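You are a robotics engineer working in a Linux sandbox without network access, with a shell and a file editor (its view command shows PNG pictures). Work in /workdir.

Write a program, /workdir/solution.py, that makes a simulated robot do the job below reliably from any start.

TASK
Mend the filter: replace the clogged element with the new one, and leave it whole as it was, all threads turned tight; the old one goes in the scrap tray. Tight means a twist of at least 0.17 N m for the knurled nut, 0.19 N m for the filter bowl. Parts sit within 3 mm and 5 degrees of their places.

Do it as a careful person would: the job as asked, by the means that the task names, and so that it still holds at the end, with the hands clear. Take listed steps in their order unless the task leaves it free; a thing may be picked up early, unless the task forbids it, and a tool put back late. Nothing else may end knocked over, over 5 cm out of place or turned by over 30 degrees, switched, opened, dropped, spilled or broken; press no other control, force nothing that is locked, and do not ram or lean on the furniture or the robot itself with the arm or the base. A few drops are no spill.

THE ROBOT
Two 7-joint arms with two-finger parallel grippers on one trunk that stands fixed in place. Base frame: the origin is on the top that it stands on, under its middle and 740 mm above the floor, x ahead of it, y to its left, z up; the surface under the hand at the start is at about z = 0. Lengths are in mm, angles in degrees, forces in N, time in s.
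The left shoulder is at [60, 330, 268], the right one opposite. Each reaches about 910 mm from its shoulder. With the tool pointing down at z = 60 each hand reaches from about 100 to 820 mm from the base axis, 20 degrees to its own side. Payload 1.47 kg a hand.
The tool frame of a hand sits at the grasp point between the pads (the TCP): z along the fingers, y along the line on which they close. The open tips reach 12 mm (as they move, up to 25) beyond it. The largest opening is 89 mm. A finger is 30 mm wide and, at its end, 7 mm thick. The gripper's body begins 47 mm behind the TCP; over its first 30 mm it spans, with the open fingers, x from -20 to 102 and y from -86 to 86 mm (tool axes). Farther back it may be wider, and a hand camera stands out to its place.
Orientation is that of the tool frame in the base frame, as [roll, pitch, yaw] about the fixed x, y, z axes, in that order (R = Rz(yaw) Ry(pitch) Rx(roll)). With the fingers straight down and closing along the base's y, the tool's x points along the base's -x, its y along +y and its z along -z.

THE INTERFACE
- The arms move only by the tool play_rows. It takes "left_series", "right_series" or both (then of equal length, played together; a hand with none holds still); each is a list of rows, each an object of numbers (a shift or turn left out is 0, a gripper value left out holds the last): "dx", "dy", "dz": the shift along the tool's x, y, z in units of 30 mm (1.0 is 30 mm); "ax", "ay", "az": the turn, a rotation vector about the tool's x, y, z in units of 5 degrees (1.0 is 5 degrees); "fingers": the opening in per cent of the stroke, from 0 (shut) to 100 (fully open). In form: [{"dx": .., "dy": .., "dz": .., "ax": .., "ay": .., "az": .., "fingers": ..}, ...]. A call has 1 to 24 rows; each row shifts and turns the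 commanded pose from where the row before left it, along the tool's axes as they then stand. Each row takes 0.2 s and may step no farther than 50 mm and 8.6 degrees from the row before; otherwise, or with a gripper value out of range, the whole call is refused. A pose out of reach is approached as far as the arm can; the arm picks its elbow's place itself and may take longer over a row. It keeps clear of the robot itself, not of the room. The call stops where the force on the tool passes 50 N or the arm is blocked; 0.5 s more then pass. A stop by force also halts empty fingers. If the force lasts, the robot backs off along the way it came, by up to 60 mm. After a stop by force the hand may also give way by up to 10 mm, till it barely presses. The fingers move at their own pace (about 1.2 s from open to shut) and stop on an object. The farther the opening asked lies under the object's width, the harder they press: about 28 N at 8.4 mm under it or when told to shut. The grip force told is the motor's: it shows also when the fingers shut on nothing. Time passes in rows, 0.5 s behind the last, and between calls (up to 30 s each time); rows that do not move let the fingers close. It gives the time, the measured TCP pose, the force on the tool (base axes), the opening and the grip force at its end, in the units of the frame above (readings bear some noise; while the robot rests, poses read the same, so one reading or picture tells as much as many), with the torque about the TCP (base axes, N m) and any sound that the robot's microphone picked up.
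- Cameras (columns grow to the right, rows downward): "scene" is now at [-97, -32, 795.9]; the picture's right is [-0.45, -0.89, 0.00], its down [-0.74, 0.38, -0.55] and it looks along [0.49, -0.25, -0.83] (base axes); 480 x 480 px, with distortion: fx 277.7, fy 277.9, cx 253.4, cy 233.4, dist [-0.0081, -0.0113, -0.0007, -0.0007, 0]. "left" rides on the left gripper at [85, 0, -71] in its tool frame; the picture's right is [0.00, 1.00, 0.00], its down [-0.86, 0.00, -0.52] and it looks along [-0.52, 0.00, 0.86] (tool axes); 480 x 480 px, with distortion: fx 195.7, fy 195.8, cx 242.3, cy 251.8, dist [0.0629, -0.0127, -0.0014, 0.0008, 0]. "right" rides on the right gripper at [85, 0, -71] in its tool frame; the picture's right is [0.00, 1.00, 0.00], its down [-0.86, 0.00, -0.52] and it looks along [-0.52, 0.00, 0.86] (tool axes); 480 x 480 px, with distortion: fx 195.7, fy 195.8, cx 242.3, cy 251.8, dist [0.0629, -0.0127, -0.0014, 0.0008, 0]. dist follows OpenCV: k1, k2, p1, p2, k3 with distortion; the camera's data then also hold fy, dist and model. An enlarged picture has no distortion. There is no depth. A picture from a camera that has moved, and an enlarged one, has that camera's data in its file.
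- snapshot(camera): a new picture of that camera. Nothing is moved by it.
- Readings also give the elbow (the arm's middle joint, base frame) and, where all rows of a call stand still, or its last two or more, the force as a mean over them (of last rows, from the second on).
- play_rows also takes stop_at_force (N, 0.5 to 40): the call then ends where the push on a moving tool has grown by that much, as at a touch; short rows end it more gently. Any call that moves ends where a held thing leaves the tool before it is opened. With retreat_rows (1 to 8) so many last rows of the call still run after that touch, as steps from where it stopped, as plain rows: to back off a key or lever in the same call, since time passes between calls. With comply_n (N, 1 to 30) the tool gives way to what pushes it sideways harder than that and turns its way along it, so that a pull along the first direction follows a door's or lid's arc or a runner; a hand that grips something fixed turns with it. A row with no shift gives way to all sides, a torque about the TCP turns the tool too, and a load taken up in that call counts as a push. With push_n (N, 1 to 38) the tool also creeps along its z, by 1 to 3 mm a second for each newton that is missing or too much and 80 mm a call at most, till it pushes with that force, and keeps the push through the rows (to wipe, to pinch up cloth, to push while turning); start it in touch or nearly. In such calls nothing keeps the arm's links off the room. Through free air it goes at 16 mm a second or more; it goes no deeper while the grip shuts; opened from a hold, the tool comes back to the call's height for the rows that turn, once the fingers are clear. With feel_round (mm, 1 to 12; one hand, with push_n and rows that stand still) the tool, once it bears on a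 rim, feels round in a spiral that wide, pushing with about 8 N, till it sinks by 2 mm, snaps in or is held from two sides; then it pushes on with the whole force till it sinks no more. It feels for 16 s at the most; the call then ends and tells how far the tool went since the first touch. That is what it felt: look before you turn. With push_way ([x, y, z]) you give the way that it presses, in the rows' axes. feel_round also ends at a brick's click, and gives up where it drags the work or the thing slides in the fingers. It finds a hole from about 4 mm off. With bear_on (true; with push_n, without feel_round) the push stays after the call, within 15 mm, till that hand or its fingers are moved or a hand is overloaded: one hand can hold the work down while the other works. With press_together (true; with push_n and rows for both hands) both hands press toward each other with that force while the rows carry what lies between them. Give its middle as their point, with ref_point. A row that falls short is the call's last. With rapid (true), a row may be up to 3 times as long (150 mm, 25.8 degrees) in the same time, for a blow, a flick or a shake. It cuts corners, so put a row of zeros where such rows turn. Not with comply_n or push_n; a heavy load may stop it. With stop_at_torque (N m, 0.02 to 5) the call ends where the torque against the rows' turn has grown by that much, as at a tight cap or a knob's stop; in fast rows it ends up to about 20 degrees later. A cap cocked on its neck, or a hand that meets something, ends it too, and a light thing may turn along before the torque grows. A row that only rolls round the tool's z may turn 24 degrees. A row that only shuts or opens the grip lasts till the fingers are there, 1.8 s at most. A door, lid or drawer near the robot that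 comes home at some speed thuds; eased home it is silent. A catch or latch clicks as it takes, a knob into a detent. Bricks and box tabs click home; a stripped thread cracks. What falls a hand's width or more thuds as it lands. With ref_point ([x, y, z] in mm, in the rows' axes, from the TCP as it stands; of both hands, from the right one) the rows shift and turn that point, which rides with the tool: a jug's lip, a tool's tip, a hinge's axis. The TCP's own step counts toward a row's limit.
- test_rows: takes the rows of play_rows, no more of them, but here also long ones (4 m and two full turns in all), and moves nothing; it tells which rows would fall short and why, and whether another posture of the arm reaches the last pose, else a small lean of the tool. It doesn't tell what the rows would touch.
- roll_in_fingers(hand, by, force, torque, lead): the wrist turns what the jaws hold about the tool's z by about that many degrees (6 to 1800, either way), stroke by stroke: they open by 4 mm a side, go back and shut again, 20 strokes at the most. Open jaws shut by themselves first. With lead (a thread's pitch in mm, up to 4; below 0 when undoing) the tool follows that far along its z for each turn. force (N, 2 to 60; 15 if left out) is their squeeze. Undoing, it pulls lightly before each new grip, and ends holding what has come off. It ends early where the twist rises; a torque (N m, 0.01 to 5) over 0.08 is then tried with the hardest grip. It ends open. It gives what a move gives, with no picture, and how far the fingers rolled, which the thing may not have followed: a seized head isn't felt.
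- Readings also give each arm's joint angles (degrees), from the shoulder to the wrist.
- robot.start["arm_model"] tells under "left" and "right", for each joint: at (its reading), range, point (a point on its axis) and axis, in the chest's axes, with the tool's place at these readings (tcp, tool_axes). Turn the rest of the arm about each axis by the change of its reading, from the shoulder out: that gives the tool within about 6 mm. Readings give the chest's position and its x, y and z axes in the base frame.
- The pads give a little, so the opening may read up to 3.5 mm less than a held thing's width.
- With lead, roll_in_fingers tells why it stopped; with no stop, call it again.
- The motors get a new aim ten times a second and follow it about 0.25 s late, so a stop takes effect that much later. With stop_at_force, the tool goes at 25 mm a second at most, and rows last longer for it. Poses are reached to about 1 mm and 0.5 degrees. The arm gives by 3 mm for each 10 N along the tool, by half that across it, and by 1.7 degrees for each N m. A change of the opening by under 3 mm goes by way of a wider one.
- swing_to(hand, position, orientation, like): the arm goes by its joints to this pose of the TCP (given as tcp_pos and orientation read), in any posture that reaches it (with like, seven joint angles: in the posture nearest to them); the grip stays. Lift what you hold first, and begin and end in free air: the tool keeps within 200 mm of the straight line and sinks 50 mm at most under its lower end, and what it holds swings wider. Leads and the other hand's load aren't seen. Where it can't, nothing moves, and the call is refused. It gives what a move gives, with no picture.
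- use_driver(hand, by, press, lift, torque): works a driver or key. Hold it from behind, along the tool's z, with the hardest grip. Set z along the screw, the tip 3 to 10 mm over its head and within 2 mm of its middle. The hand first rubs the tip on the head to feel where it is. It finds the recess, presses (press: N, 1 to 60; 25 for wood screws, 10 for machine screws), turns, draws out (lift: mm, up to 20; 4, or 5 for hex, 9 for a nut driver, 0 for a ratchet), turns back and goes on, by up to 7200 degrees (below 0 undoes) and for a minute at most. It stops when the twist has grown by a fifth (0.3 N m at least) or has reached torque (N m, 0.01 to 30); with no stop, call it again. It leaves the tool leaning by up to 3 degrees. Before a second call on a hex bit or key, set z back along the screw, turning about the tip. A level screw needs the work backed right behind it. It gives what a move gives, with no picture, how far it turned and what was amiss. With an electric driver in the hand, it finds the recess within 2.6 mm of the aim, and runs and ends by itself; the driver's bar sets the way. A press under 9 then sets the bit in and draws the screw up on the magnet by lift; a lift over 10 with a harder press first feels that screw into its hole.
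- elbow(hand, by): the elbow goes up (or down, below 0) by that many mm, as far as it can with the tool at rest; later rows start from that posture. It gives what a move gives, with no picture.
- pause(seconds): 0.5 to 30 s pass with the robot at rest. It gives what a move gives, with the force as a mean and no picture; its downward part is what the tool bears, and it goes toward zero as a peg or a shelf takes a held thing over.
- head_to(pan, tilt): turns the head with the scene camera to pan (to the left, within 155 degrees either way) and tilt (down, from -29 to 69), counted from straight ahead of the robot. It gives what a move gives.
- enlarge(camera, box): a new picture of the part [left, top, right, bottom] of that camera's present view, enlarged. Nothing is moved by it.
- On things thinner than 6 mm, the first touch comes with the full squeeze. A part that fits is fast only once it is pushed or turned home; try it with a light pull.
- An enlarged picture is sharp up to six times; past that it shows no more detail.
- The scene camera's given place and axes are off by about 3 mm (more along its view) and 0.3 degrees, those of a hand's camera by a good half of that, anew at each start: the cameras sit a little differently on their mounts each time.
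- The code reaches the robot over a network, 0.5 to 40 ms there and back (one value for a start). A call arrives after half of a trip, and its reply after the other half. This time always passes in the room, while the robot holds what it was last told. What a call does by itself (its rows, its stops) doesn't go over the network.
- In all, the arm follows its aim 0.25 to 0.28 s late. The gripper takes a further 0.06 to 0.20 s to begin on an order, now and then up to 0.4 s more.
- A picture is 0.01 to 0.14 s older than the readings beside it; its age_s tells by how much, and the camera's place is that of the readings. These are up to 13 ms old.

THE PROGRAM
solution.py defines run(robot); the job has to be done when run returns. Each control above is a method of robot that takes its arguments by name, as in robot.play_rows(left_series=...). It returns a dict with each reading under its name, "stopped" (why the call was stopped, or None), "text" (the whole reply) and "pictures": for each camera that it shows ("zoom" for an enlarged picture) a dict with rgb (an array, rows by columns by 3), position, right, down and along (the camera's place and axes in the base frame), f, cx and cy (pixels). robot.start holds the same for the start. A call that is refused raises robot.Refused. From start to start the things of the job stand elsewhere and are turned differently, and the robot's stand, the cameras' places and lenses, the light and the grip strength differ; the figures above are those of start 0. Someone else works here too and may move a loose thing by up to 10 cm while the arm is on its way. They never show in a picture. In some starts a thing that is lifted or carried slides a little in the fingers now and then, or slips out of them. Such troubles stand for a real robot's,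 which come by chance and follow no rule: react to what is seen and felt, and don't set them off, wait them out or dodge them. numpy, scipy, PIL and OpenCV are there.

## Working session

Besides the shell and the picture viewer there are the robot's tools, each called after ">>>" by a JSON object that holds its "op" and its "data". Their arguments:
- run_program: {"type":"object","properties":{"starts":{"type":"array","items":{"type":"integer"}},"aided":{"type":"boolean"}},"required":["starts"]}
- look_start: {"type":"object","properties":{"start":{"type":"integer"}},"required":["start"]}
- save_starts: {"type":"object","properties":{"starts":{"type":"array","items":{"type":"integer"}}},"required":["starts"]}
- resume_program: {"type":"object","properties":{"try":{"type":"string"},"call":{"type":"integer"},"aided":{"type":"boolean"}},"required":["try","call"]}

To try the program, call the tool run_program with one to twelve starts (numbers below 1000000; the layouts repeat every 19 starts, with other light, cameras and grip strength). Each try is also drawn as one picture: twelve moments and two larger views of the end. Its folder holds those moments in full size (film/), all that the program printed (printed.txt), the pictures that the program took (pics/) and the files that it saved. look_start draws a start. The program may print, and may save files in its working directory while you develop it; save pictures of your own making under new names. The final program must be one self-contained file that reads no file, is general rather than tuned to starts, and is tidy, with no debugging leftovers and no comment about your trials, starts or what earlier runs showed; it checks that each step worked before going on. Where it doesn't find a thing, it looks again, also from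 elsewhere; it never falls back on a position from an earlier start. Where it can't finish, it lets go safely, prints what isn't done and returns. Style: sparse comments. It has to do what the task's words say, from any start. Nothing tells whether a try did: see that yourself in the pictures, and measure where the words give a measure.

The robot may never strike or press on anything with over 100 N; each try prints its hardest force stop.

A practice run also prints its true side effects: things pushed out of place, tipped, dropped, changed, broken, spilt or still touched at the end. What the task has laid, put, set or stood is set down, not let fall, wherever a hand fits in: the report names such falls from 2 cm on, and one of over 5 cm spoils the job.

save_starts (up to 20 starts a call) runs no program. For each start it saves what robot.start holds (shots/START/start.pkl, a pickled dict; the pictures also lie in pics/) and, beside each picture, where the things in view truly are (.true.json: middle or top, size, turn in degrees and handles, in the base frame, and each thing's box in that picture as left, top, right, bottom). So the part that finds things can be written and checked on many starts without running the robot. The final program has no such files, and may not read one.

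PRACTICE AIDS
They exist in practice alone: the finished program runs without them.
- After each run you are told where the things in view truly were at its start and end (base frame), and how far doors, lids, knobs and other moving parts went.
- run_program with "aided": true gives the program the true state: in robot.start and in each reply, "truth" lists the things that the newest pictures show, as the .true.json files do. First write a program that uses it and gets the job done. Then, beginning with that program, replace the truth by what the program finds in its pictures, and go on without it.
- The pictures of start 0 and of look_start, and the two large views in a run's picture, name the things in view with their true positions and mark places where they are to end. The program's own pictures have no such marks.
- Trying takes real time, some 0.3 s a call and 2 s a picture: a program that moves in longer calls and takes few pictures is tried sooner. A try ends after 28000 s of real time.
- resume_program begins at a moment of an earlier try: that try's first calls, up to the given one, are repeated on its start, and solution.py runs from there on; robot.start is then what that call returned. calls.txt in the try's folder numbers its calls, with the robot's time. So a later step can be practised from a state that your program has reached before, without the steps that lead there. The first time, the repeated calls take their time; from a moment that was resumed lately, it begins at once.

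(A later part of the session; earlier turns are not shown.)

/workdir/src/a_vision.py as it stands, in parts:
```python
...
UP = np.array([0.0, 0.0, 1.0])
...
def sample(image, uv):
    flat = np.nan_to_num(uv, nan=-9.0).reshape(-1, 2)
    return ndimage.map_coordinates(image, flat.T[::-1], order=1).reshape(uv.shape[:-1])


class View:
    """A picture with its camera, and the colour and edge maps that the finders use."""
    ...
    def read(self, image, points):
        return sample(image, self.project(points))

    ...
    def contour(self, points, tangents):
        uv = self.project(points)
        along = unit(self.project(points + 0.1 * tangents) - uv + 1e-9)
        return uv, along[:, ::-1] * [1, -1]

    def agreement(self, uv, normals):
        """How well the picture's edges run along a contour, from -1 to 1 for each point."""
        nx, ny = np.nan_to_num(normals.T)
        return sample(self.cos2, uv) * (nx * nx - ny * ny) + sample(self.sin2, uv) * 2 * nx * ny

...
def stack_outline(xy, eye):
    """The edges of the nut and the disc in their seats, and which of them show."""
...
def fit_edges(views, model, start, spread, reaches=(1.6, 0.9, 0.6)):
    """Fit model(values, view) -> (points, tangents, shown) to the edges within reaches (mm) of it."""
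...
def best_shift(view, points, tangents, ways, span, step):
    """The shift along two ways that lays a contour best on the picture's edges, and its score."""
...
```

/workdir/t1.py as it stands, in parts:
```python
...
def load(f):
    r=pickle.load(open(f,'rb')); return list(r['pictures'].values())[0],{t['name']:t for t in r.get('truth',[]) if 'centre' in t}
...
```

View /workdir/pics/m.png

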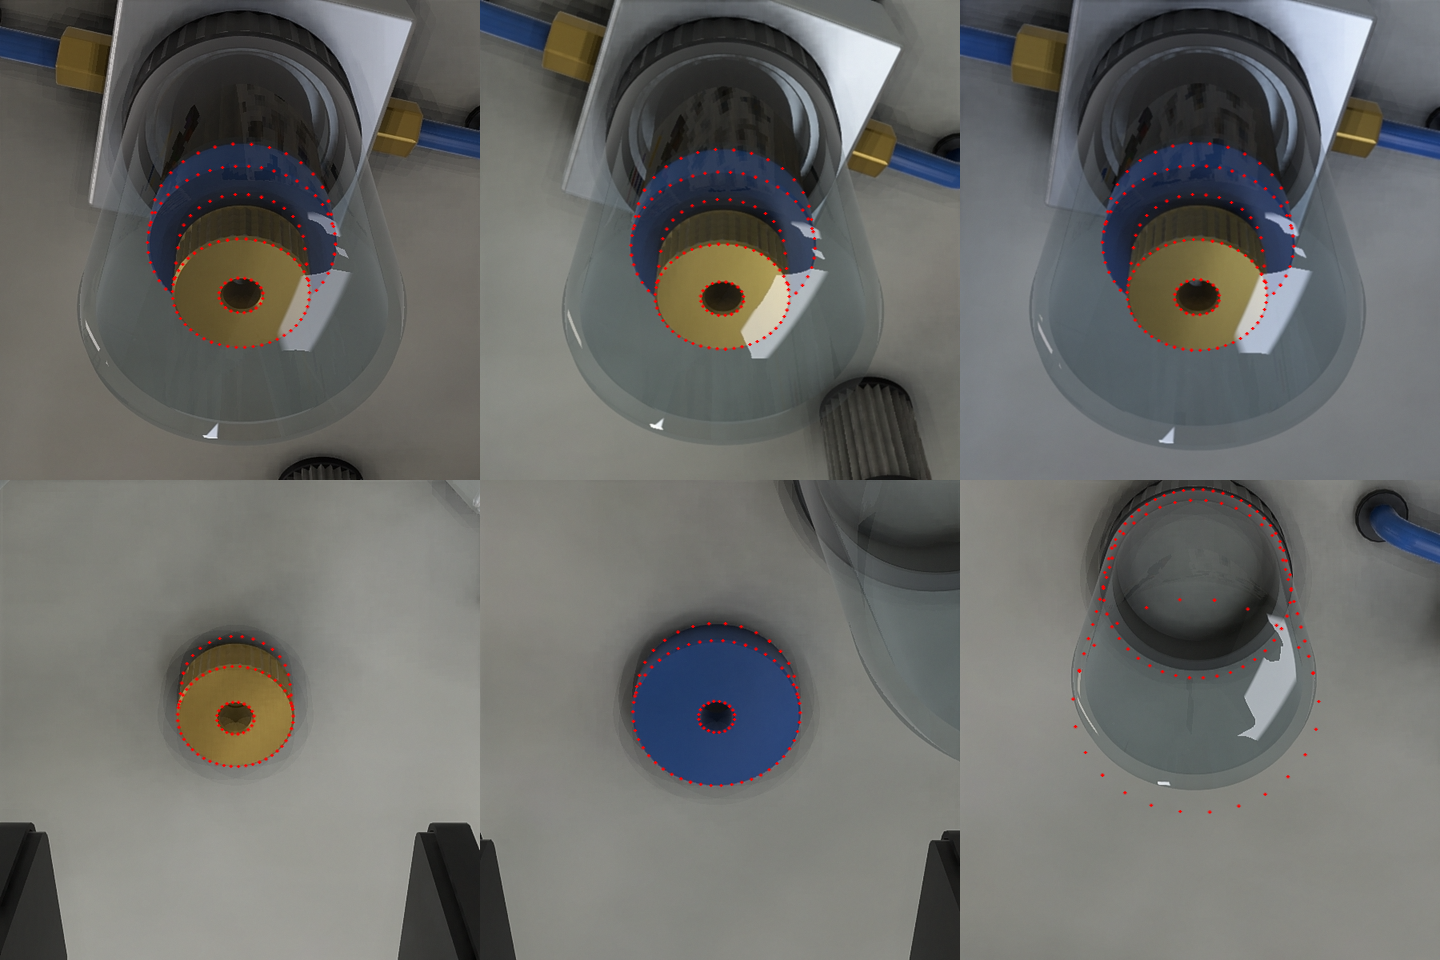

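```bash
cd /workdir && ls && cat lib0.py && cat src/a_vision.py
```

```text
cam.py
exp.py
kin.py
lib0.py
mont.py
pics
pm.py
runs
shots
solution.py
src
start0
t1.py
truths.py
import numpy as np, pickle
from scipy.spatial.transform import Rotation as Rot
from PIL import Image
def pose(r,h):
    return np.array(r[h+'_tcp_pos'],float), Rot.from_euler('xyz',r[h+'_orientation'],degrees=True)
def down(az): return Rot.from_euler('xyz',[180,0,az],degrees=True)
class B:
    def __init__(s,robot):
        s.robot=robot; s.r=robot.start; s.cmd={h:pose(s.r,h) for h in('left','right')}; s.n=0; s.verbose=True
    def call(s,name,h='right',full=False,**kw):
        r=getattr(s.robot,name)(**kw); s.n+=1
        if h+'_tcp_pos' in r:
            s.r=r
            known=('time_s','left_','right_','chest','head pan')
            extra=[l for l in r['text'].split('\n') if not l.startswith(known)]
            if s.verbose or r['stopped'] and 'as much as was asked' not in r['stopped'] or any('sound' in x or 'leant' in x for x in extra): print(s.n,name[:5],*r[h+'_tcp_pos'],'/',*r[h+'_orientation'],'F',*r[h+'_contact_force'],'T',*r[h+'_wrist_torque'],'o',r[h+'_opening'],r[h+'_finger_force'],'|',(r['stopped'] or '')[:70],*[e[:200] for e in extra if 'allow a turn' not in e and not e.startswith('stopped')])
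        else: print(s.n,name,r['text'][:600])
        return r
    def rows(s,h,p,R,step=35,turn=8,fing=None):
        p0,R0=s.cmd[h]; p=np.array(p,float)
        rv=(R0.inv()*R).as_rotvec(degrees=True)
        n=int(max(1,np.ceil(np.linalg.norm(p-p0)/step),np.ceil(np.linalg.norm(rv)/turn)))
        rows=[]
        for i in range(n):
            Ri=R0*Rot.from_rotvec(rv*i/n,degrees=True)
            d=Ri.inv().apply((p-p0)/n)/30; a=rv/n/5
            rows.append(dict(dx=d[0],dy=d[1],dz=d[2],ax=a[0],ay=a[1],az=a[2]))
        if fing is not None: rows[0]['fingers']=fing
        return rows
    def move(s,h,p,R=None,step=35,turn=8,fing=None,**kw):
        if R is None: R=s.cmd[h][1]
        rows=s.rows(h,p,R,step,turn,fing)
        for i in range(0,len(rows),24):
            r=s.call('play_rows',h,**{h+'_series':rows[i:i+24]},**kw)
            if r['stopped']:
                if "row's line" in r['stopped']:
                    p0=s.cmd[h][0]; d=np.array(p,float)-p0; d/=np.linalg.norm(d)
                    s.cmd[h]=(p0+d*((pose(r,h)[0]-p0)@d),R)
                else: s.sync(h)
                return r
        s.cmd[h]=(np.array(p,float),R)
        return r
    def sync(s,h): s.cmd[h]=pose(s.r,h)
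    def grip(s,h,f): return s.call('play_rows',h,**{h+'_series':[dict(fingers=f)]})
    def save(s,r,name):
        for c,p in r['pictures'].items():
            Image.fromarray(p['rgb']).save(f'{name}.png')
        pickle.dump(r,open(name+'.pkl','wb'))
    def snap(s,c,name,box=None):
        r=s.robot.snapshot(camera=c) if box is None else s.robot.enlarge(camera=c,box=box); s.n+=1
        s.save(r,name)
        print(s.n,'pic',name,[(t['name'][:3],t.get('centre'),t.get('yaw'),t.get('tilt')) for t in r.get('truth',{'things':[]})['things']] if isinstance(r.get('truth'),dict) else [(t['name'][:3],t.get('centre'),t.get('yaw'),t.get('tilt')) for t in r.get('truth',[]) if 'plug' not in t['name'] and 'leaf' not in t['name'] and 'tray' not in t['name']])
        return r

from scipy.optimize import least_squares
M0={'left': {'at': [38.84, 0.33, 6.58, 89.34, -0.04, 90.34, -134.57], 'range': [[-175.0, 175.0], [-116.0, 118.0], [-175.0, 175.0], [-3.0, 181.0], [-175.0, 175.0], [-95.0, 178.0], [-175.0, 175.0]], 'point': [[60.0, 330.0, 0.0], [60.0, 330.0, 0.0], [61.3, 329.0, 293.0], [98.1, 291.6, 292.7], [338.2, 47.9, 372.2], [338.2, 47.9, 372.2], [391.6, -6.2, 275.2]], 'axis': [[0.0, 0.0, -1.0], [0.6272, 0.7789, 0.0], [-0.0044, 0.0036, -1.0], [0.7123, 0.7018, -0.0007], [-0.7018, 0.7123, -0.0059], [0.7123, 0.7018, 0.0], [0.0, 0.0, 1.0]], 'slides': [False, False, False, False, False, False, False], 'tcp': [391.6, -6.2, 125.4], 'tool_axes': [[-1.0, -0.0001, 0.0], [-0.0001, 1.0, 0.0], [0.0, 0.0, -1.0]]}, 'right': {'at': [-48.36, -34.67, 14.6, 119.3, 8.27, 94.45, 144.38], 'range': [[-175.0, 175.0], [-116.0, 118.0], [-175.0, 175.0], [-3.0, 181.0], [-175.0, 175.0], [-95.0, 178.0], [-175.0, 175.0]], 'point': [[60.0, -330.0, 0.0], [60.0, -330.0, 0.0], [-50.7, -205.4, 241.0], [-13.1, -227.9,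 269.9], [266.1, -414.3, 373.0], [266.1, -414.3, 373.0], [327.9, -458.5, 276.0]], 'axis': [[0.0, 0.0, 1.0], [0.7474, 0.6644, 0.0], [-0.3779, 0.4251, 0.8225], [0.5855, 0.7979, -0.1434], [0.8104, -0.5807, 0.0776], [0.5825, 0.8129, 0.0001], [0.0, 0.0001, -1.0]], 'slides': [False, False, False, False, False, False, False], 'tcp': [327.9, -458.5, 126.2], 'tool_axes': [[-1.0, 0.0001, 0.0], [0.0001, 1.0, 0.0001], [0.0, 0.0001, -1.0]]}}
def fk(h,q):
    m=M0[h]; R=np.eye(3); t=np.zeros(3)
    for a,p,ax,qi in zip(m['at'],m['point'],m['axis'],q):
        p=np.array(p); Ri=Rot.from_rotvec(np.array(ax)*(qi-a),degrees=True).as_matrix()
        t=R@(p-Ri@p)+t; R=R@Ri
    return R@np.array(m['tcp'])+t+[0,0,268], R@np.array(m['tool_axes']).T
def ik(h,p,yaw,j3=0):
    sh=np.array([60,330 if h=='left' else -330]); az=np.degrees(np.arctan2(p[1]-sh[1],p[0]-sh[0]))
    s=-1 if h=='left' else 1
    Rt=down(yaw).as_matrix()
    def f(x):
        a,R=fk(h,[x[0],x[1],j3,*x[2:]]); return np.r_[a-p,100*Rot.from_matrix(R@Rt.T).as_rotvec()]
    x=least_squares(f,[s*az-j3,-20,130,0,60,s*(az-yaw)]).x
    return [float(v) for v in (x[0],x[1],j3,*x[2:])]
def swing(b,h,p,yaw,j3):
    q=ik(h,np.array(p,float),yaw,j3); print('like',np.round(q))
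    b.call('swing_to',h,hand=h,position=[float(v) for v in p],orientation=[180,0,float(yaw)],like=q)
    b.cmd[h]=(np.array(p,float),down(yaw))
def roll(b,h,deg,step=24,**kw):
    n=int(np.ceil(abs(deg)/step))
    r=b.call('play_rows',h,**{h+'_series':[dict(az=deg/n/5)]*n},**kw)
    p,R=b.cmd[h]; b.cmd[h]=(p,R*Rot.from_euler('z',deg,degrees=True))
    if r['stopped']: b.sync(h)
    return r

def settle(b,h,p,R=None,tol=0.25,n=5):
    p=np.array(p,float); R=b.cmd[h][1] if R is None else R
    b.move(h,p,R)
    for i in range(n):
        pm,Rm=pose(b.r,h); e=p-pm; er=R*Rm.inv()
        if np.linalg.norm(e[:2])<tol and er.magnitude()<np.radians(0.25): break
        b.move(h,p+e,er*R); b.cmd[h]=(p,R)
"""Replace the element of the vacuum filter, with the right arm and its camera."""
from collections import namedtuple

import cv2
import numpy as np
from scipy import ndimage
from scipy.optimize import least_squares
from scipy.spatial.transform import Rotation

UP = np.array([0.0, 0.0, 1.0])

# seat: height of the part's foot in the whole filter; bite: how far the finger tips reach below its top.
Kind = namedtuple("Kind", "name radius height hole colour seat bite")
BOWL = Kind("filter bowl", 28.0, 86.0, 0.0, "dark", 34.0, 40.0)
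NUT = Kind("knurled nut", 12.4, 15.0, 4.0, "brass", 93.0, 12.5)
DISC = Kind("blue end disc", 18.5, 9.0, 4.0, "blue", 84.0, 7.5)
OLD = Kind("clogged element", 18.0, 50.0, 10.0, "dark", 34.0, 24.0)
NEW = OLD._replace(name="new element")
COLLAR_RADIUS, COLLAR_HEIGHT = 29.0, 12.0

Pose = namedtuple("Pose", "foot axis")


def unit(v):
    return v / np.linalg.norm(v, axis=-1, keepdims=True)


def heading(degrees):
    return np.array([np.cos(np.radians(degrees)), np.sin(np.radians(degrees)), 0.0])


def at(xy, z):
    return np.array([xy[0], xy[1], z], float)


def sample(image, uv):
    flat = np.nan_to_num(uv, nan=-9.0).reshape(-1, 2)
    return ndimage.map_coordinates(image, flat.T[::-1], order=1).reshape(uv.shape[:-1])


class View:
    """A picture with its camera, and the colour and edge maps that the finders use."""

    def __init__(self, picture, white=None, mount=np.zeros(6)):
        self.picture = picture
        self.focal = np.array([picture["f"], picture.get("fy", picture["f"])])
        self.centre = np.array([picture["cx"], picture["cy"]])
        self.dist = np.asarray(picture.get("dist", np.zeros(5)), float)
        self.remount(mount)
        rgb = cv2.GaussianBlur(picture["rgb"].astype(np.float32), (0, 0), 0.8) + 4
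        self.white = np.median(rgb[:280].reshape(-1, 3), axis=0) if white is None else white
        rgb = (rgb / self.white).astype(np.float32)
        rgb /= np.percentile(rgb[:300].mean(2), 60)
        self.light = rgb.mean(2)
        red, green, blue = np.log(rgb).transpose(2, 0, 1)
        self.tint = np.maximum(abs(red - green), abs(blue - green))

        def ramp(value, low, high):
            return np.clip((value - low) / (high - low), 0, 1)

        self.colour = {
            "blue": ramp(blue - red, 0.25, 0.6) * ramp(green - red, 0.0, 0.15),
            "brass": ramp(green - blue, 0.15, 0.4) * ramp(red - green, -0.1, 0.0) * ramp(red - green, 0.7, 0.5),
            "red": ramp(red - green, 0.45, 0.7),
            "dark": ramp(self.light, 0.72, 0.52) * ramp(self.tint, 0.45, 0.3),
        }
        soft = cv2.GaussianBlur(np.sqrt(rgb), (0, 0), 0.7)
        gx, gy = (cv2.Sobel(soft, cv2.CV_32F, i, 1 - i) / 8 for i in (1, 0))
        self.xx, self.xy, self.yy = (gx * gx).mean(2), (gx * gy).mean(2), (gy * gy).mean(2)
        self.slope = np.sqrt(self.xx + self.yy)
        self.grain = max(float(np.percentile(self.slope, 35)), 0.001)
        total = self.xx + self.yy + (2.5 * self.grain + 0.002) ** 2
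        self.cos2, self.sin2 = (self.xx - self.yy) / total, 2 * self.xy / total

    def remount(self, mount):
        axes = np.array([self.picture[k] for k in ("right", "down", "along")], float)
        self.eye = np.asarray(self.picture["position"], float) + mount[:3] @ axes
        self.axes = Rotation.from_rotvec(mount[3:], degrees=True).as_matrix() @ axes

    def project(self, points):
        local = (points - self.eye) @ self.axes.T
        depth = np.where(local[..., 2] > 10, local[..., 2], np.nan)
        x, y = local[..., 0] / depth, local[..., 1] / depth
        k1, k2, p1, p2, k3 = self.dist
        r2 = x * x + y * y
        gain = 1 + r2 * (k1 + r2 * (k2 + r2 * k3))
        if self.dist.any():
            gain = np.where(r2 < 3.5, gain, np.nan)
        return self.centre + self.focal * np.stack([x * gain + 2 * p1 * x * y + p2 * (r2 + 2 * x * x),
                                                    y * gain + p1 * (r2 + 2 * y * y) + 2 * p2 * x * y], -1)

    def sees(self, points):
        uv = np.nan_to_num(self.project(points), nan=-9.0)
        return (uv > 2).all(-1) & (uv < np.array(self.light.shape[::-1]) - 3).all(-1)

    def read(self, image, points):
        return sample(image, self.project(points))

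    def scale(self, point):
        """Pixels for each mm at that point."""
        return self.focal[0] / max((point - self.eye) @ self.axes[2], 10)

    def contour(self, points, tangents):
        uv = self.project(points)
        along = unit(self.project(points + 0.1 * tangents) - uv + 1e-9)
        return uv, along[:, ::-1] * [1, -1]

    def agreement(self, uv, normals):
        """How well the picture's edges run along a contour, from -1 to 1 for each point."""
        nx, ny = np.nan_to_num(normals.T)
        return sample(self.cos2, uv) * (nx * nx - ny * ny) + sample(self.sin2, uv) * 2 * nx * ny

    def nearest_edges(self, uv, normals, reach):
        steps = np.arange(-reach, reach + 0.01, 0.25)
        line = uv[:, None] + steps[:, None] * normals[:, None]
        nx, ny = np.nan_to_num(normals.T)[:, :, None]
        across = np.sqrt(abs(sample(self.xx, line) * nx * nx + 2 * sample(self.xy, line) * nx * ny
                             + sample(self.yy, line) * ny * ny))
        best = np.argmax(across * (1 - 0.3 * (steps / reach) ** 2), axis=1)
        rows = np.arange(len(uv))
        found = line[rows, best]
        weight = np.clip(self.agreement(found, normals), 0, 1) ** 2
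        weight[(best == 0) | (best == len(steps) - 1) | np.isnan(found).any(1)] = 0
        return np.nan_to_num(found), weight


def sideways(pose, eye):
    """Unit vectors across the axis: toward the eye, and to its side."""
    to_eye = eye - pose.foot
    toward = unit(to_eye - (to_eye @ pose.axis) * pose.axis + 1e-6)
    return toward, np.cross(pose.axis, toward)


def outline(kind, pose, eye):
    """Points and tangents of the part's edges that face the eye; their number doesn't vary."""
    toward, side = sideways(pose, eye)
    level = (eye - pose.foot) @ pose.axis
    distance = (eye - pose.foot) @ toward
    graze = np.arccos(np.clip(kind.radius / max(distance, 1e-6), 0, 0.98))
    near, far = (kind.height, 0.0) if level > kind.height / 2 else (0.0, kind.height)
    points, tangents = [], []

    def arc(radius, height, half, count):
        a = ((np.arange(count) + 0.5) / count * 2 - 1)[:, None] * half
        points.append(pose.foot + height * pose.axis + radius * (np.cos(a) * toward + np.sin(a) * side))
        tangents.append(np.cos(a) * side - np.sin(a) * toward)

    if kind is BOWL:
        arc(COLLAR_RADIUS, 0.0, np.pi if near == 0 else graze, 24)
        arc(COLLAR_RADIUS, COLLAR_HEIGHT, np.pi, 40)
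        arc(kind.radius, kind.height, np.pi, 24)
    else:
        arc(kind.radius, near, np.pi, 48)
        arc(kind.radius, far, graze, 14)
        arc(kind.hole, near, np.pi, 20)
    count = int(np.clip(kind.height / 5, 2, 10))
    heights = ((np.arange(count) + 0.5) / count * kind.height)[:, None]
    for a in (-graze, graze):
        points.append(pose.foot + heights * pose.axis + kind.radius * (np.cos(a) * toward + np.sin(a) * side))
        tangents.append(np.tile(pose.axis, (count, 1)))
    return np.vstack(points), np.vstack(tangents)


def hidden_by(kind, pose, eye, points):
    way = points[:, None] + np.arange(1, 40, 2)[:, None] * unit(eye - points)[:, None] - pose.foot
    level = way @ pose.axis
    off = np.linalg.norm(way - level[..., None] * pose.axis, axis=-1)
    return ((level > 0) & (level < kind.height) & (off < kind.radius + 0.5)).any(1)


def stack_outline(xy, eye):
    """The edges of the nut and the disc in their seats, and which of them show."""
    nut = Pose(at(xy, NUT.seat), UP)
    a = outline(NUT, nut, eye)
    b = outline(DISC, Pose(at(xy, DISC.seat), UP), eye)
    return np.vstack([a[0], b[0]]), np.vstack([a[1], b[1]]), np.r_[
        np.ones(len(a[0]), bool), ~hidden_by(NUT, nut, eye, b[0])]


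def fit_edges(views, model, start, spread, reaches=(1.6, 0.9, 0.6)):
    """Fit model(values, view) -> (points, tangents, shown) to the edges within reaches (mm) of it."""
    start = np.asarray(start, float)
    values = start
    for reach in reaches:
        matches = []
        for view in views:
            points, tangents, shown = model(values, view)
            uv, normals = view.contour(points, tangents)
            scale = view.scale(points.mean(0))
            found, weight = view.nearest_edges(uv, normals, max(reach * scale, 1.5))
            matches.append((found, np.nan_to_num(normals), np.sqrt(weight) * shown / max(0.15 * scale, 0.5)))

        def misfit(v):
            parts = [np.nan_to_num(((view.project(model(v, view)[0]) - found) * normals).sum(1)) * weight
                     for view, (found, normals, weight) in zip(views, matches)]
            return np.concatenate(parts + [(v - start) / spread])

        values = least_squares(misfit, values, loss="cauchy", x_scale=spread, max_nfev=15).x
    return values


def best_shift(view, points, tangents, ways, span, step):
    """The shift along two ways that lays a contour best on the picture's edges, and its score."""
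    uv, normals = view.contour(points, tangents)
    ticks = np.arange(-span, span + 0.01, step)
    shifts = np.stack(np.meshgrid(ticks, ticks), -1).reshape(-1, 2) @ ways
    middle = points.mean(0)
    moved = view.project(middle + shifts) - view.project(middle)
    scores = view.agreement(uv + moved[:, None], normals).mean(1)
    return shifts[np.argmax(scores)], scores.max()


def edge_score(view, points, tangents):
    return float(view.agreement(*view.contour(points, tangents)).mean())
```

```bash
cd /workdir && cat t1.py && cat exp.py && cat truths.py && cat pm.py && nproc
```

```text
import sys,pickle,glob,re
exec(open('src/a_vision.py').read())
from PIL import Image
def load(f):
    r=pickle.load(open(f,'rb')); return list(r['pictures'].values())[0],{t['name']:t for t in r.get('truth',[]) if 'centre' in t}
def draw(v,pts,k=1,im=None,col=(255,0,0)):
    im=cv2.resize(v.picture['rgb'],None,fx=k,fy=k,interpolation=cv2.INTER_CUBIC) if im is None else im
    for u in v.project(pts):
        if np.isfinite(u).all(): cv2.circle(im,tuple(np.round((u+.5)*k*4-2).astype(int).tolist()),4,col,-1,cv2.LINE_AA,2)
    return im
def sheet(ims,cols,name='pics/m.png'):
    while len(ims)%cols: ims.append(ims[0]*0)
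    Image.fromarray(np.vstack([np.hstack(ims[i:i+cols]) for i in range(0,len(ims),cols)])).save(name)
if __name__=='__main__':
  np.set_printoptions(precision=2,suppress=True)
  XY=np.eye(3)[:2]; ims=[]
  for d in sorted(glob.glob('runs/01[23]_*')):
    p,T=load(d+'/s1.pkl'); w=View(p).white
    F=np.array(T['knurled nut']['centre'][:2])
    vs=[View(load(f'{d}/f{i}.pkl')[0],w) for i in range(3)]
    es=[]
    for v in vs:
        P,Tn,s=stack_outline(F,v.eye); sh,sc=best_shift(v,P[s],Tn[s],XY,8,0.5)
        e=fit_edges([v],lambda x,v:stack_outline(x,v.eye),F+sh[:2],np.array([3,3]))
        P,Tn,s=stack_outline(e,v.eye); es.append((e,edge_score(v,P[s],Tn[s])))
    # planar solve
    A=np.vstack([np.c_[np.eye(2),np.array([unit(v.axes[0,:2]),unit(v.axes[1,:2])]).T] for v in vs])
    x=np.linalg.lstsq(A,np.concatenate([e[0] for e in es]),rcond=None)[0]
    def model(x,v):
        v.remount(x[2:]); return stack_outline(x[:2],v.eye)
    m0=np.r_[x[:2],-x[2],-x[3]*.855,x[3]*.52,0,0,0]
    m=fit_edges(vs,model,m0,np.array([3,3,2,2,2,.2,.2,.2]))
    print(d[-8:],x[:2]-F,x[2:],np.array([e[1] for e in es]),m[:2]-F,m[2:])
    if len(ims)<3: v=vs[1]; P,Tn,s=model(m,v); ims.append(draw(v,P[s]))
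  for f,k,xy in(('runs/009_start0/nut_left.pkl',NUT,[240,-151]),('runs/009_start0/disc_left.pkl',DISC,[229,-61]),('runs/008_start0/bowl_left.pkl',BOWL,[300,-80])):
    v=View(load(f)[0]); P,Tn=outline(k,Pose(at(xy,0),UP),v.eye); sh,sc=best_shift(v,P,Tn,XY,8,0.5)
    e=fit_edges([v],lambda x,v:(*outline(k,Pose(at(x,0),UP),v.eye),1),xy+sh[:2],np.array([3,3]))
    P,Tn=outline(k,Pose(at(e,0),UP),v.eye); print(k.name,e,edge_score(v,P,Tn),v.grain); ims.append(draw(v,P))
  sheet(ims,3)
def run(robot):
    b=B(robot); h='right'
    b.verbose=False
    import builtins
    def snap(c,name,box=None):
        r=robot.snapshot(camera=c) if box is None else robot.enlarge(camera=c,box=box)
        r['pose']=pose(b.r,h)[0],pose(b.r,h)[1].as_matrix()
        pickle.dump(r,open(name+'.pkl','wb')); return {t['name']:t for t in r['truth']}
    def st(n): pass #print(n,b.r['right_tcp_pos'],np.round(b.r['right_joint angles']),b.r['right_elbow'])
    b.move('left',[400,320,430],down(-135))
    p=b.cmd[h][0]
    b.move(h,[330,-320,340],down(-160)); st('in')
    swing(b,h,[330,-290,330],-10,25); st('s1')
    T=snap(h,'s1')
    b.move(h,[300,-110,330],down(20)); st('s2')
    T.update(snap(h,'s2'))
    snap('scene','scene')
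    F=np.array(T['knurled nut']['centre'][:2]); E=np.array(T['new element']['centre'][:2])
    az=np.degrees(np.arctan2(F[1]+330,F[0]-60))
    swing(b,h,[*F,300],az-25,25)
    snap(h,'fhigh',[182,130,302,250])
    for i,(dy,z) in enumerate(((-115,170),(-25,150),(65,170))):
        b.move(h,[*F,z],down(az+dy)); st('f%d'%i)
        snap(h,'f%d'%i,[182,200,302,320])
    b.move(h,[*F,220],down(az))
    az=np.degrees(np.arctan2(E[1]+330,E[0]-60)); r=np.hypot(E[1]+330,E[0]-60)
    u=np.array([np.cos(np.radians(az)),np.sin(np.radians(az))])
    H=E+u*max(0,260-r)
    b.move(h,[*H,220],down(az-(90 if r>400 else 0))); st('e')
    snap(h,'e')
    for lean in (0,10,20,30,40):
        R=down(az)*Rot.from_euler('y',-lean,degrees=True)
        c=b.cmd[h]
        rows=b.rows(h,[*E,150],R,step=60,turn=15); b.cmd[h]=(np.array([*E,150.]),R)
        rows+=b.rows(h,[*E,50],R,step=30); b.cmd[h]=c
        t=robot.test_rows(right_series=rows)
        if 'every' in t['text']: print(round(r),lean); break
        #print(round(r),lean,np.round(R.apply([0,0,1])[:2]@u,2),t['text'].replace('\n',' ')[:150])
        if r>300: break
import json,pickle,glob
for s in range(19):
    d=pickle.load(open(f'shots/{s}/start.pkl','rb'))
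    th={}
    for f in glob.glob(f'shots/{s}/pics/*.true.json'):
        for t in json.load(open(f))['things']:
            if 'centre' in t: th[t['name']]=t
    print(s,'L',d['left_tcp_pos'],'R',d['right_tcp_pos'],d['head pan, tilt'])
    for n,t in th.items(): print('    ',n,t['centre'],t['size'],t['yaw'],t['tilt'])
import sys,pickle,glob
from PIL import Image, ImageDraw
out=sys.argv[1]; cols=int(sys.argv[2]); S=int(sys.argv[3]); fs=sys.argv[4:]
rows=(len(fs)+cols-1)//cols
W=Image.new('RGB',(S*cols,S*rows))
for i,f in enumerate(fs):
    if f.endswith('pkl'):
        r=pickle.load(open(f,'rb')); im=Image.fromarray(list(r['pictures'].values())[0]['rgb'])
    else: im=Image.open(f).convert('RGB')
    im=im.resize((S,S),Image.LANCZOS)
    ImageDraw.Draw(im).text((3,3),f[-32:],fill=(255,255,0))
    W.paste(im,(S*(i%cols),S*(i//cols)))
W.save(out)
2
```

```bash
cd /workdir && python pm.py pics/m.png 3 480 runs/013_start0/s1.pkl runs/013_start0/s2.pkl runs/013_start0/f1.pkl runs/008_start0/bowl_left.pkl runs/009_start0/el_left.pkl runs/009_start0/rod_z.pkl; ls runs/008_start0 runs/009_start0 runs/010_start0; cat shots/0/pics/000_scene.true.json | head -c 2500
```

```text
runs/008_start0:
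bowl_down.pkl
bowl_down.png
bowl_left.pkl
bowl_left.png
calls.txt
film
film.png
lifted.pkl
lifted.png
nut_grip.pkl
nut_grip.png
nut_z.pkl
nut_z.png
off.pkl
off.png
pics
printed.txt
solution.py

runs/009_start0:
calls.txt
disc_held.pkl
disc_held.png
disc_left.pkl
disc_left.png
disc_z.pkl
disc_z.png
el_held.pkl
el_held.png
el_left.pkl
el_left.png
el_z.pkl
el_z.png
film
film.png
nut_held.pkl
nut_held.png
nut_left.pkl
nut_left.png
pics
printed.txt
rod_z.pkl
rod_z.png
rod_z2.pkl
rod_z2.png
solution.py

runs/010_start0:
calls.txt
disc_in.pkl
disc_in.png
el_in.pkl
el_in.png
film
film.png
nut_on.pkl
nut_on.png
pics
printed.txt
seated.pkl
seated.png
solution.py
tight.pkl
tight.png
{"time_s": 0.0, "things": [{"name": "new element", "centre": [438.0, -54.0, 25.0], "size": [36.0, 36.0, 50.0], "yaw": 176.0, "tilt": 0, "foot_top_z": [0.0, 50.0], "box": [178, 230, 193, 248]}, {"name": "blue end disc", "centre": [335.0, -205.0, 89.0], "size": [37.0, 37.0, 9.0], "yaw": -90.0, "tilt": 0, "foot_top_z": [84.0, 93.0], "box": [234, 230, 245, 241]}, {"name": "knurled nut", "centre": [335.0, -205.0, 101.0], "size": [25.0, 25.0, 15.0], "yaw": -90.0, "tilt": 0, "foot_top_z": [93.0, 108.0], "box": [236, 227, 244, 236]}, {"name": "filter bowl", "centre": [335.0, -205.0, 77.0], "size": [58.0, 58.0, 86.0], "yaw": -90.0, "tilt": 0, "foot_top_z": [34.0, 120.0], "box": [230, 222, 249, 251]}, {"name": "clogged element", "centre": [335.0, -205.0, 59.0], "size": [36.0, 36.0, 50.0], "yaw": -90.0, "tilt": 0, "foot_top_z": [34.0, 84.0], "box": [235, 238, 246, 248]}, {"name": "scrap tray", "top": [325.0, -395.0, 4.0], "size": [112.0, 82.0], "yaw": -90.0}, {"name": "scrap tray", "centre": [325.0, -395.0, 15.0], "size": [120.0, 90.0, 30.0], "yaw": -90.0, "tilt": 0, "foot_top_z": [0.0, 30.0], "box": [271, 210, 314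, 245]}, {"name": "leaflet", "centre": [596.0, -171.0, 133.0], "size": [420.0, 193.0, 265.0], "yaw": -88.0, "tilt": 0, "foot_top_z": [0.0, 265.0], "box": [118, 110, 263, 240]}, {"name": "yellow plug", "centre": [367.0, 199.0, 6.0], "size": [13.0, 13.0, 52.0], "yaw": -180.0, "tilt": 90, "foot_top_z": [-1.0, 14.0], "box": [105, 289, 123, 297]}]}
```

View /workdir/pics/m.png

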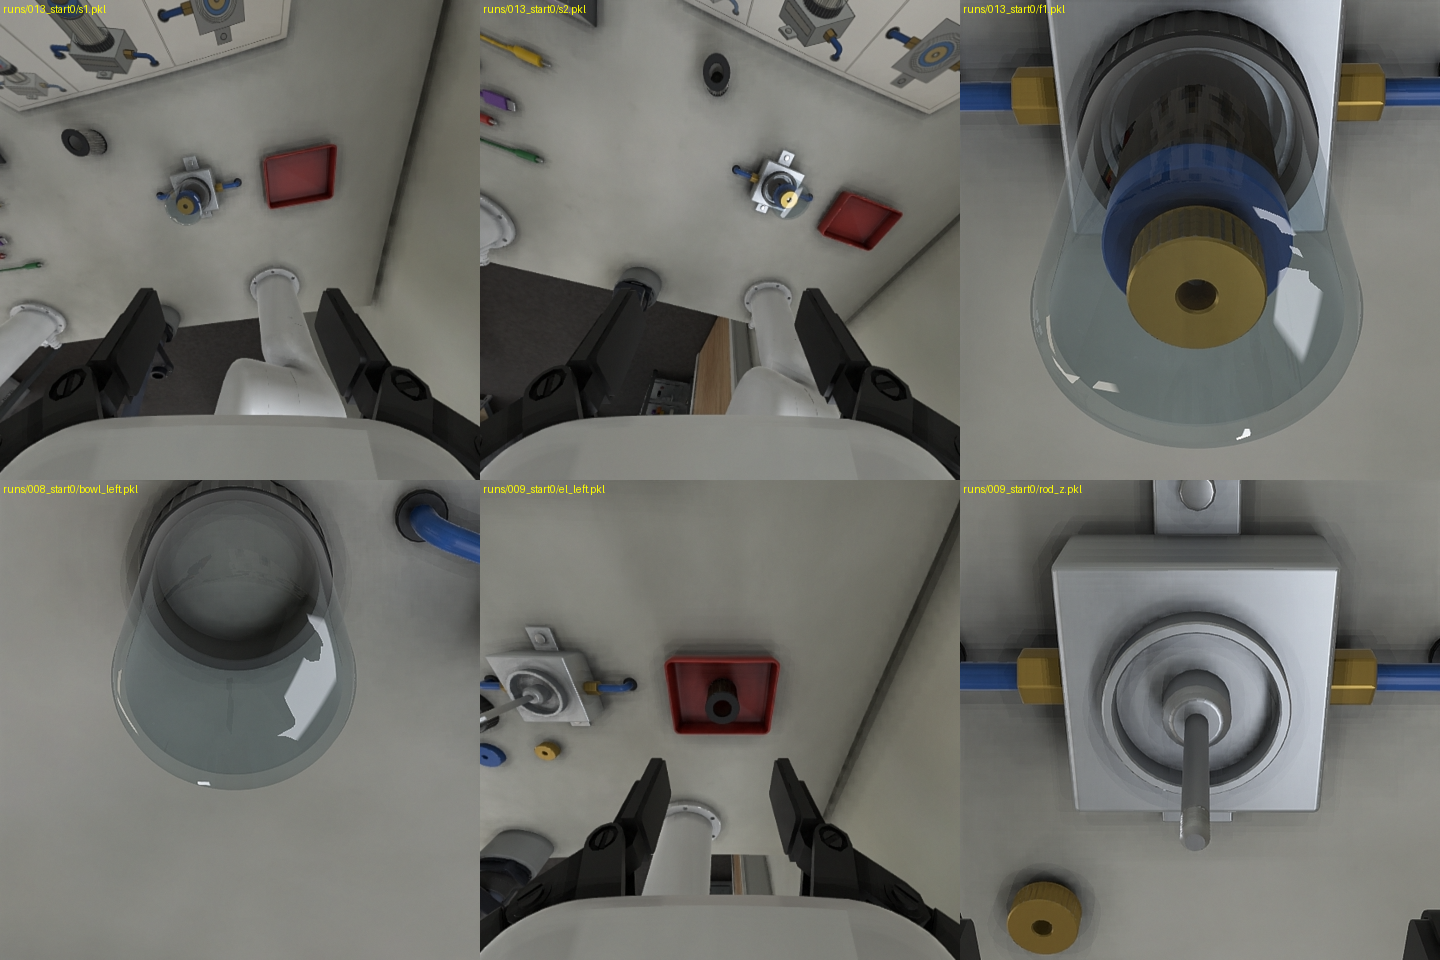

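```bash
cd /workdir && cat > t2.py <<'E'
exec(open('t1.py').read().split("if __name__")[0])
import matplotlib; matplotlib.use('Agg'); import matplotlib.pyplot as plt
XY=np.eye(3)[:2]
rs=np.arange(2,33,0.25); zs=np.arange(28,124,0.5)
a=np.linspace(0,2*np.pi,72,endpoint=False)
C=np.c_[np.cos(a),np.sin(a),0*a]; Tn=np.c_[-np.sin(a),np.cos(a),0*a]
acc=np.zeros((len(zs),len(rs))); n=0
for d in sorted(glob.glob('runs/01[23]_*')):
    p,T=load(d+'/s1.pkl'); w=View(p).white
    F=np.array(T['knurled nut']['centre'][:2])
    for i in range(3):
        v=View(load(f'{d}/f{i}.pkl')[0],w)
        P,Tt,s=stack_outline(F,v.eye); sh,sc=best_shift(v,P[s],Tt[s],XY,8,0.5)
        e=fit_edges([v],lambda x,v:stack_outline(x,v.eye),F+sh[:2],np.array([3,3]))
        P=rs[None,:,None,None]*C[None,None]+np.r_[e,0]+zs[:,None,None,None]*UP
        P=P.reshape(-1,3); TT=np.broadcast_to(Tn,(len(zs),len(rs),72,3)).reshape(-1,3)
        uv,nn=v.contour(P,TT)
        nx,ny=np.nan_to_num(nn.T)
        g=np.sqrt(abs(sample(v.xx,uv)*nx*nx+2*sample(v.xy,uv)*nx*ny+sample(v.yy,uv)*ny*ny))
        ag=np.clip(v.agreement(uv,nn),0,1)
        acc+=(np.minimum(g,0.02)*ag**2).reshape(len(zs),len(rs),72).mean(2); n+=1
    if n>=24: break
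acc/=n
mx=ndimage.maximum_filter(acc,(9,7))
for i,j in sorted(zip(*np.where((acc==mx)&(acc>0.002))),key=lambda t:-acc[t])[:25]: print(zs[i],rs[j],round(acc[i,j]*1000,1))
plt.figure(figsize=(6,12)); plt.imshow(acc**.5,extent=[rs[0],rs[-1],zs[0],zs[-1]],origin='lower',aspect='auto'); plt.tight_layout(); plt.savefig('pics/m.png',dpi=80)
E
python t2.py
```

```text
Traceback (most recent call last):
  File "/workdir/t2.py", line 2, in <module>
    import matplotlib; matplotlib.use('Agg'); import matplotlib.pyplot as plt
    ^^^^^^^^^^^^^^^^^
ModuleNotFoundError: No module named 'matplotlib'
```

View /workdir/pics/m.png

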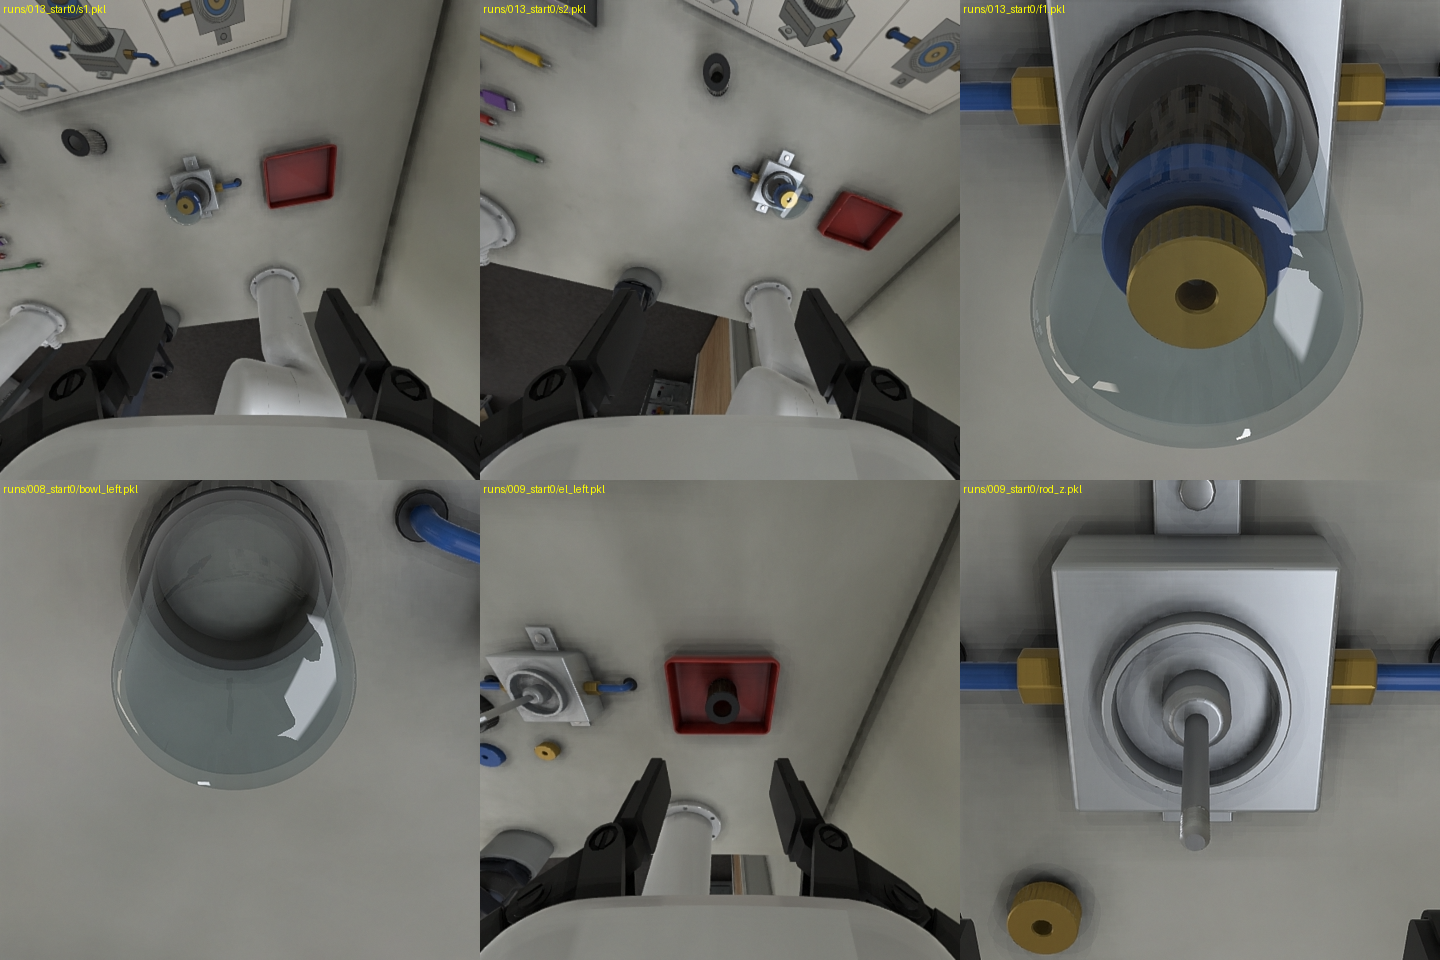

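```bash
cd /workdir && sed -i '/matplotlib/d;/plt\./d' t2.py && cat >> t2.py <<'E'
im=cv2.applyColorMap((255*(acc/acc.max())**.5).astype(np.uint8)[::-1],cv2.COLORMAP_VIRIDIS)
im=cv2.resize(im,None,fx=4,fy=4)
for z in range(30,124,10): cv2.putText(im,str(z),(2,int((zs[-1]-z)*8+6)),0,.4,(255,255,255))
for r in range(5,33,5): cv2.putText(im,'|%d'%r,(int((r-2)*16),12),0,.4,(255,255,255))
cv2.imwrite('pics/m.png',im)
E
python t2.py
```

```text
107.5 12.25 15.7
107.5 3.5 15.5
52.0 28.5 10.1
97.0 12.5 8.7
93.0 18.25 7.6
43.0 22.0 7.6
85.0 18.5 7.5
52.0 24.5 7.3
39.0 24.75 7.0
45.0 26.5 6.9
35.5 29.0 6.9
35.5 18.0 6.8
43.5 23.75 6.7
103.5 15.0 6.3
57.0 26.5 6.2
119.0 26.5 5.7
101.5 9.0 5.2
31.0 22.25 5.1
114.0 7.5 4.8
60.0 30.75 4.7
115.0 24.75 4.6
64.0 28.5 4.6
40.5 32.75 4.0
65.0 32.25 3.9
97.0 19.75 3.9
```

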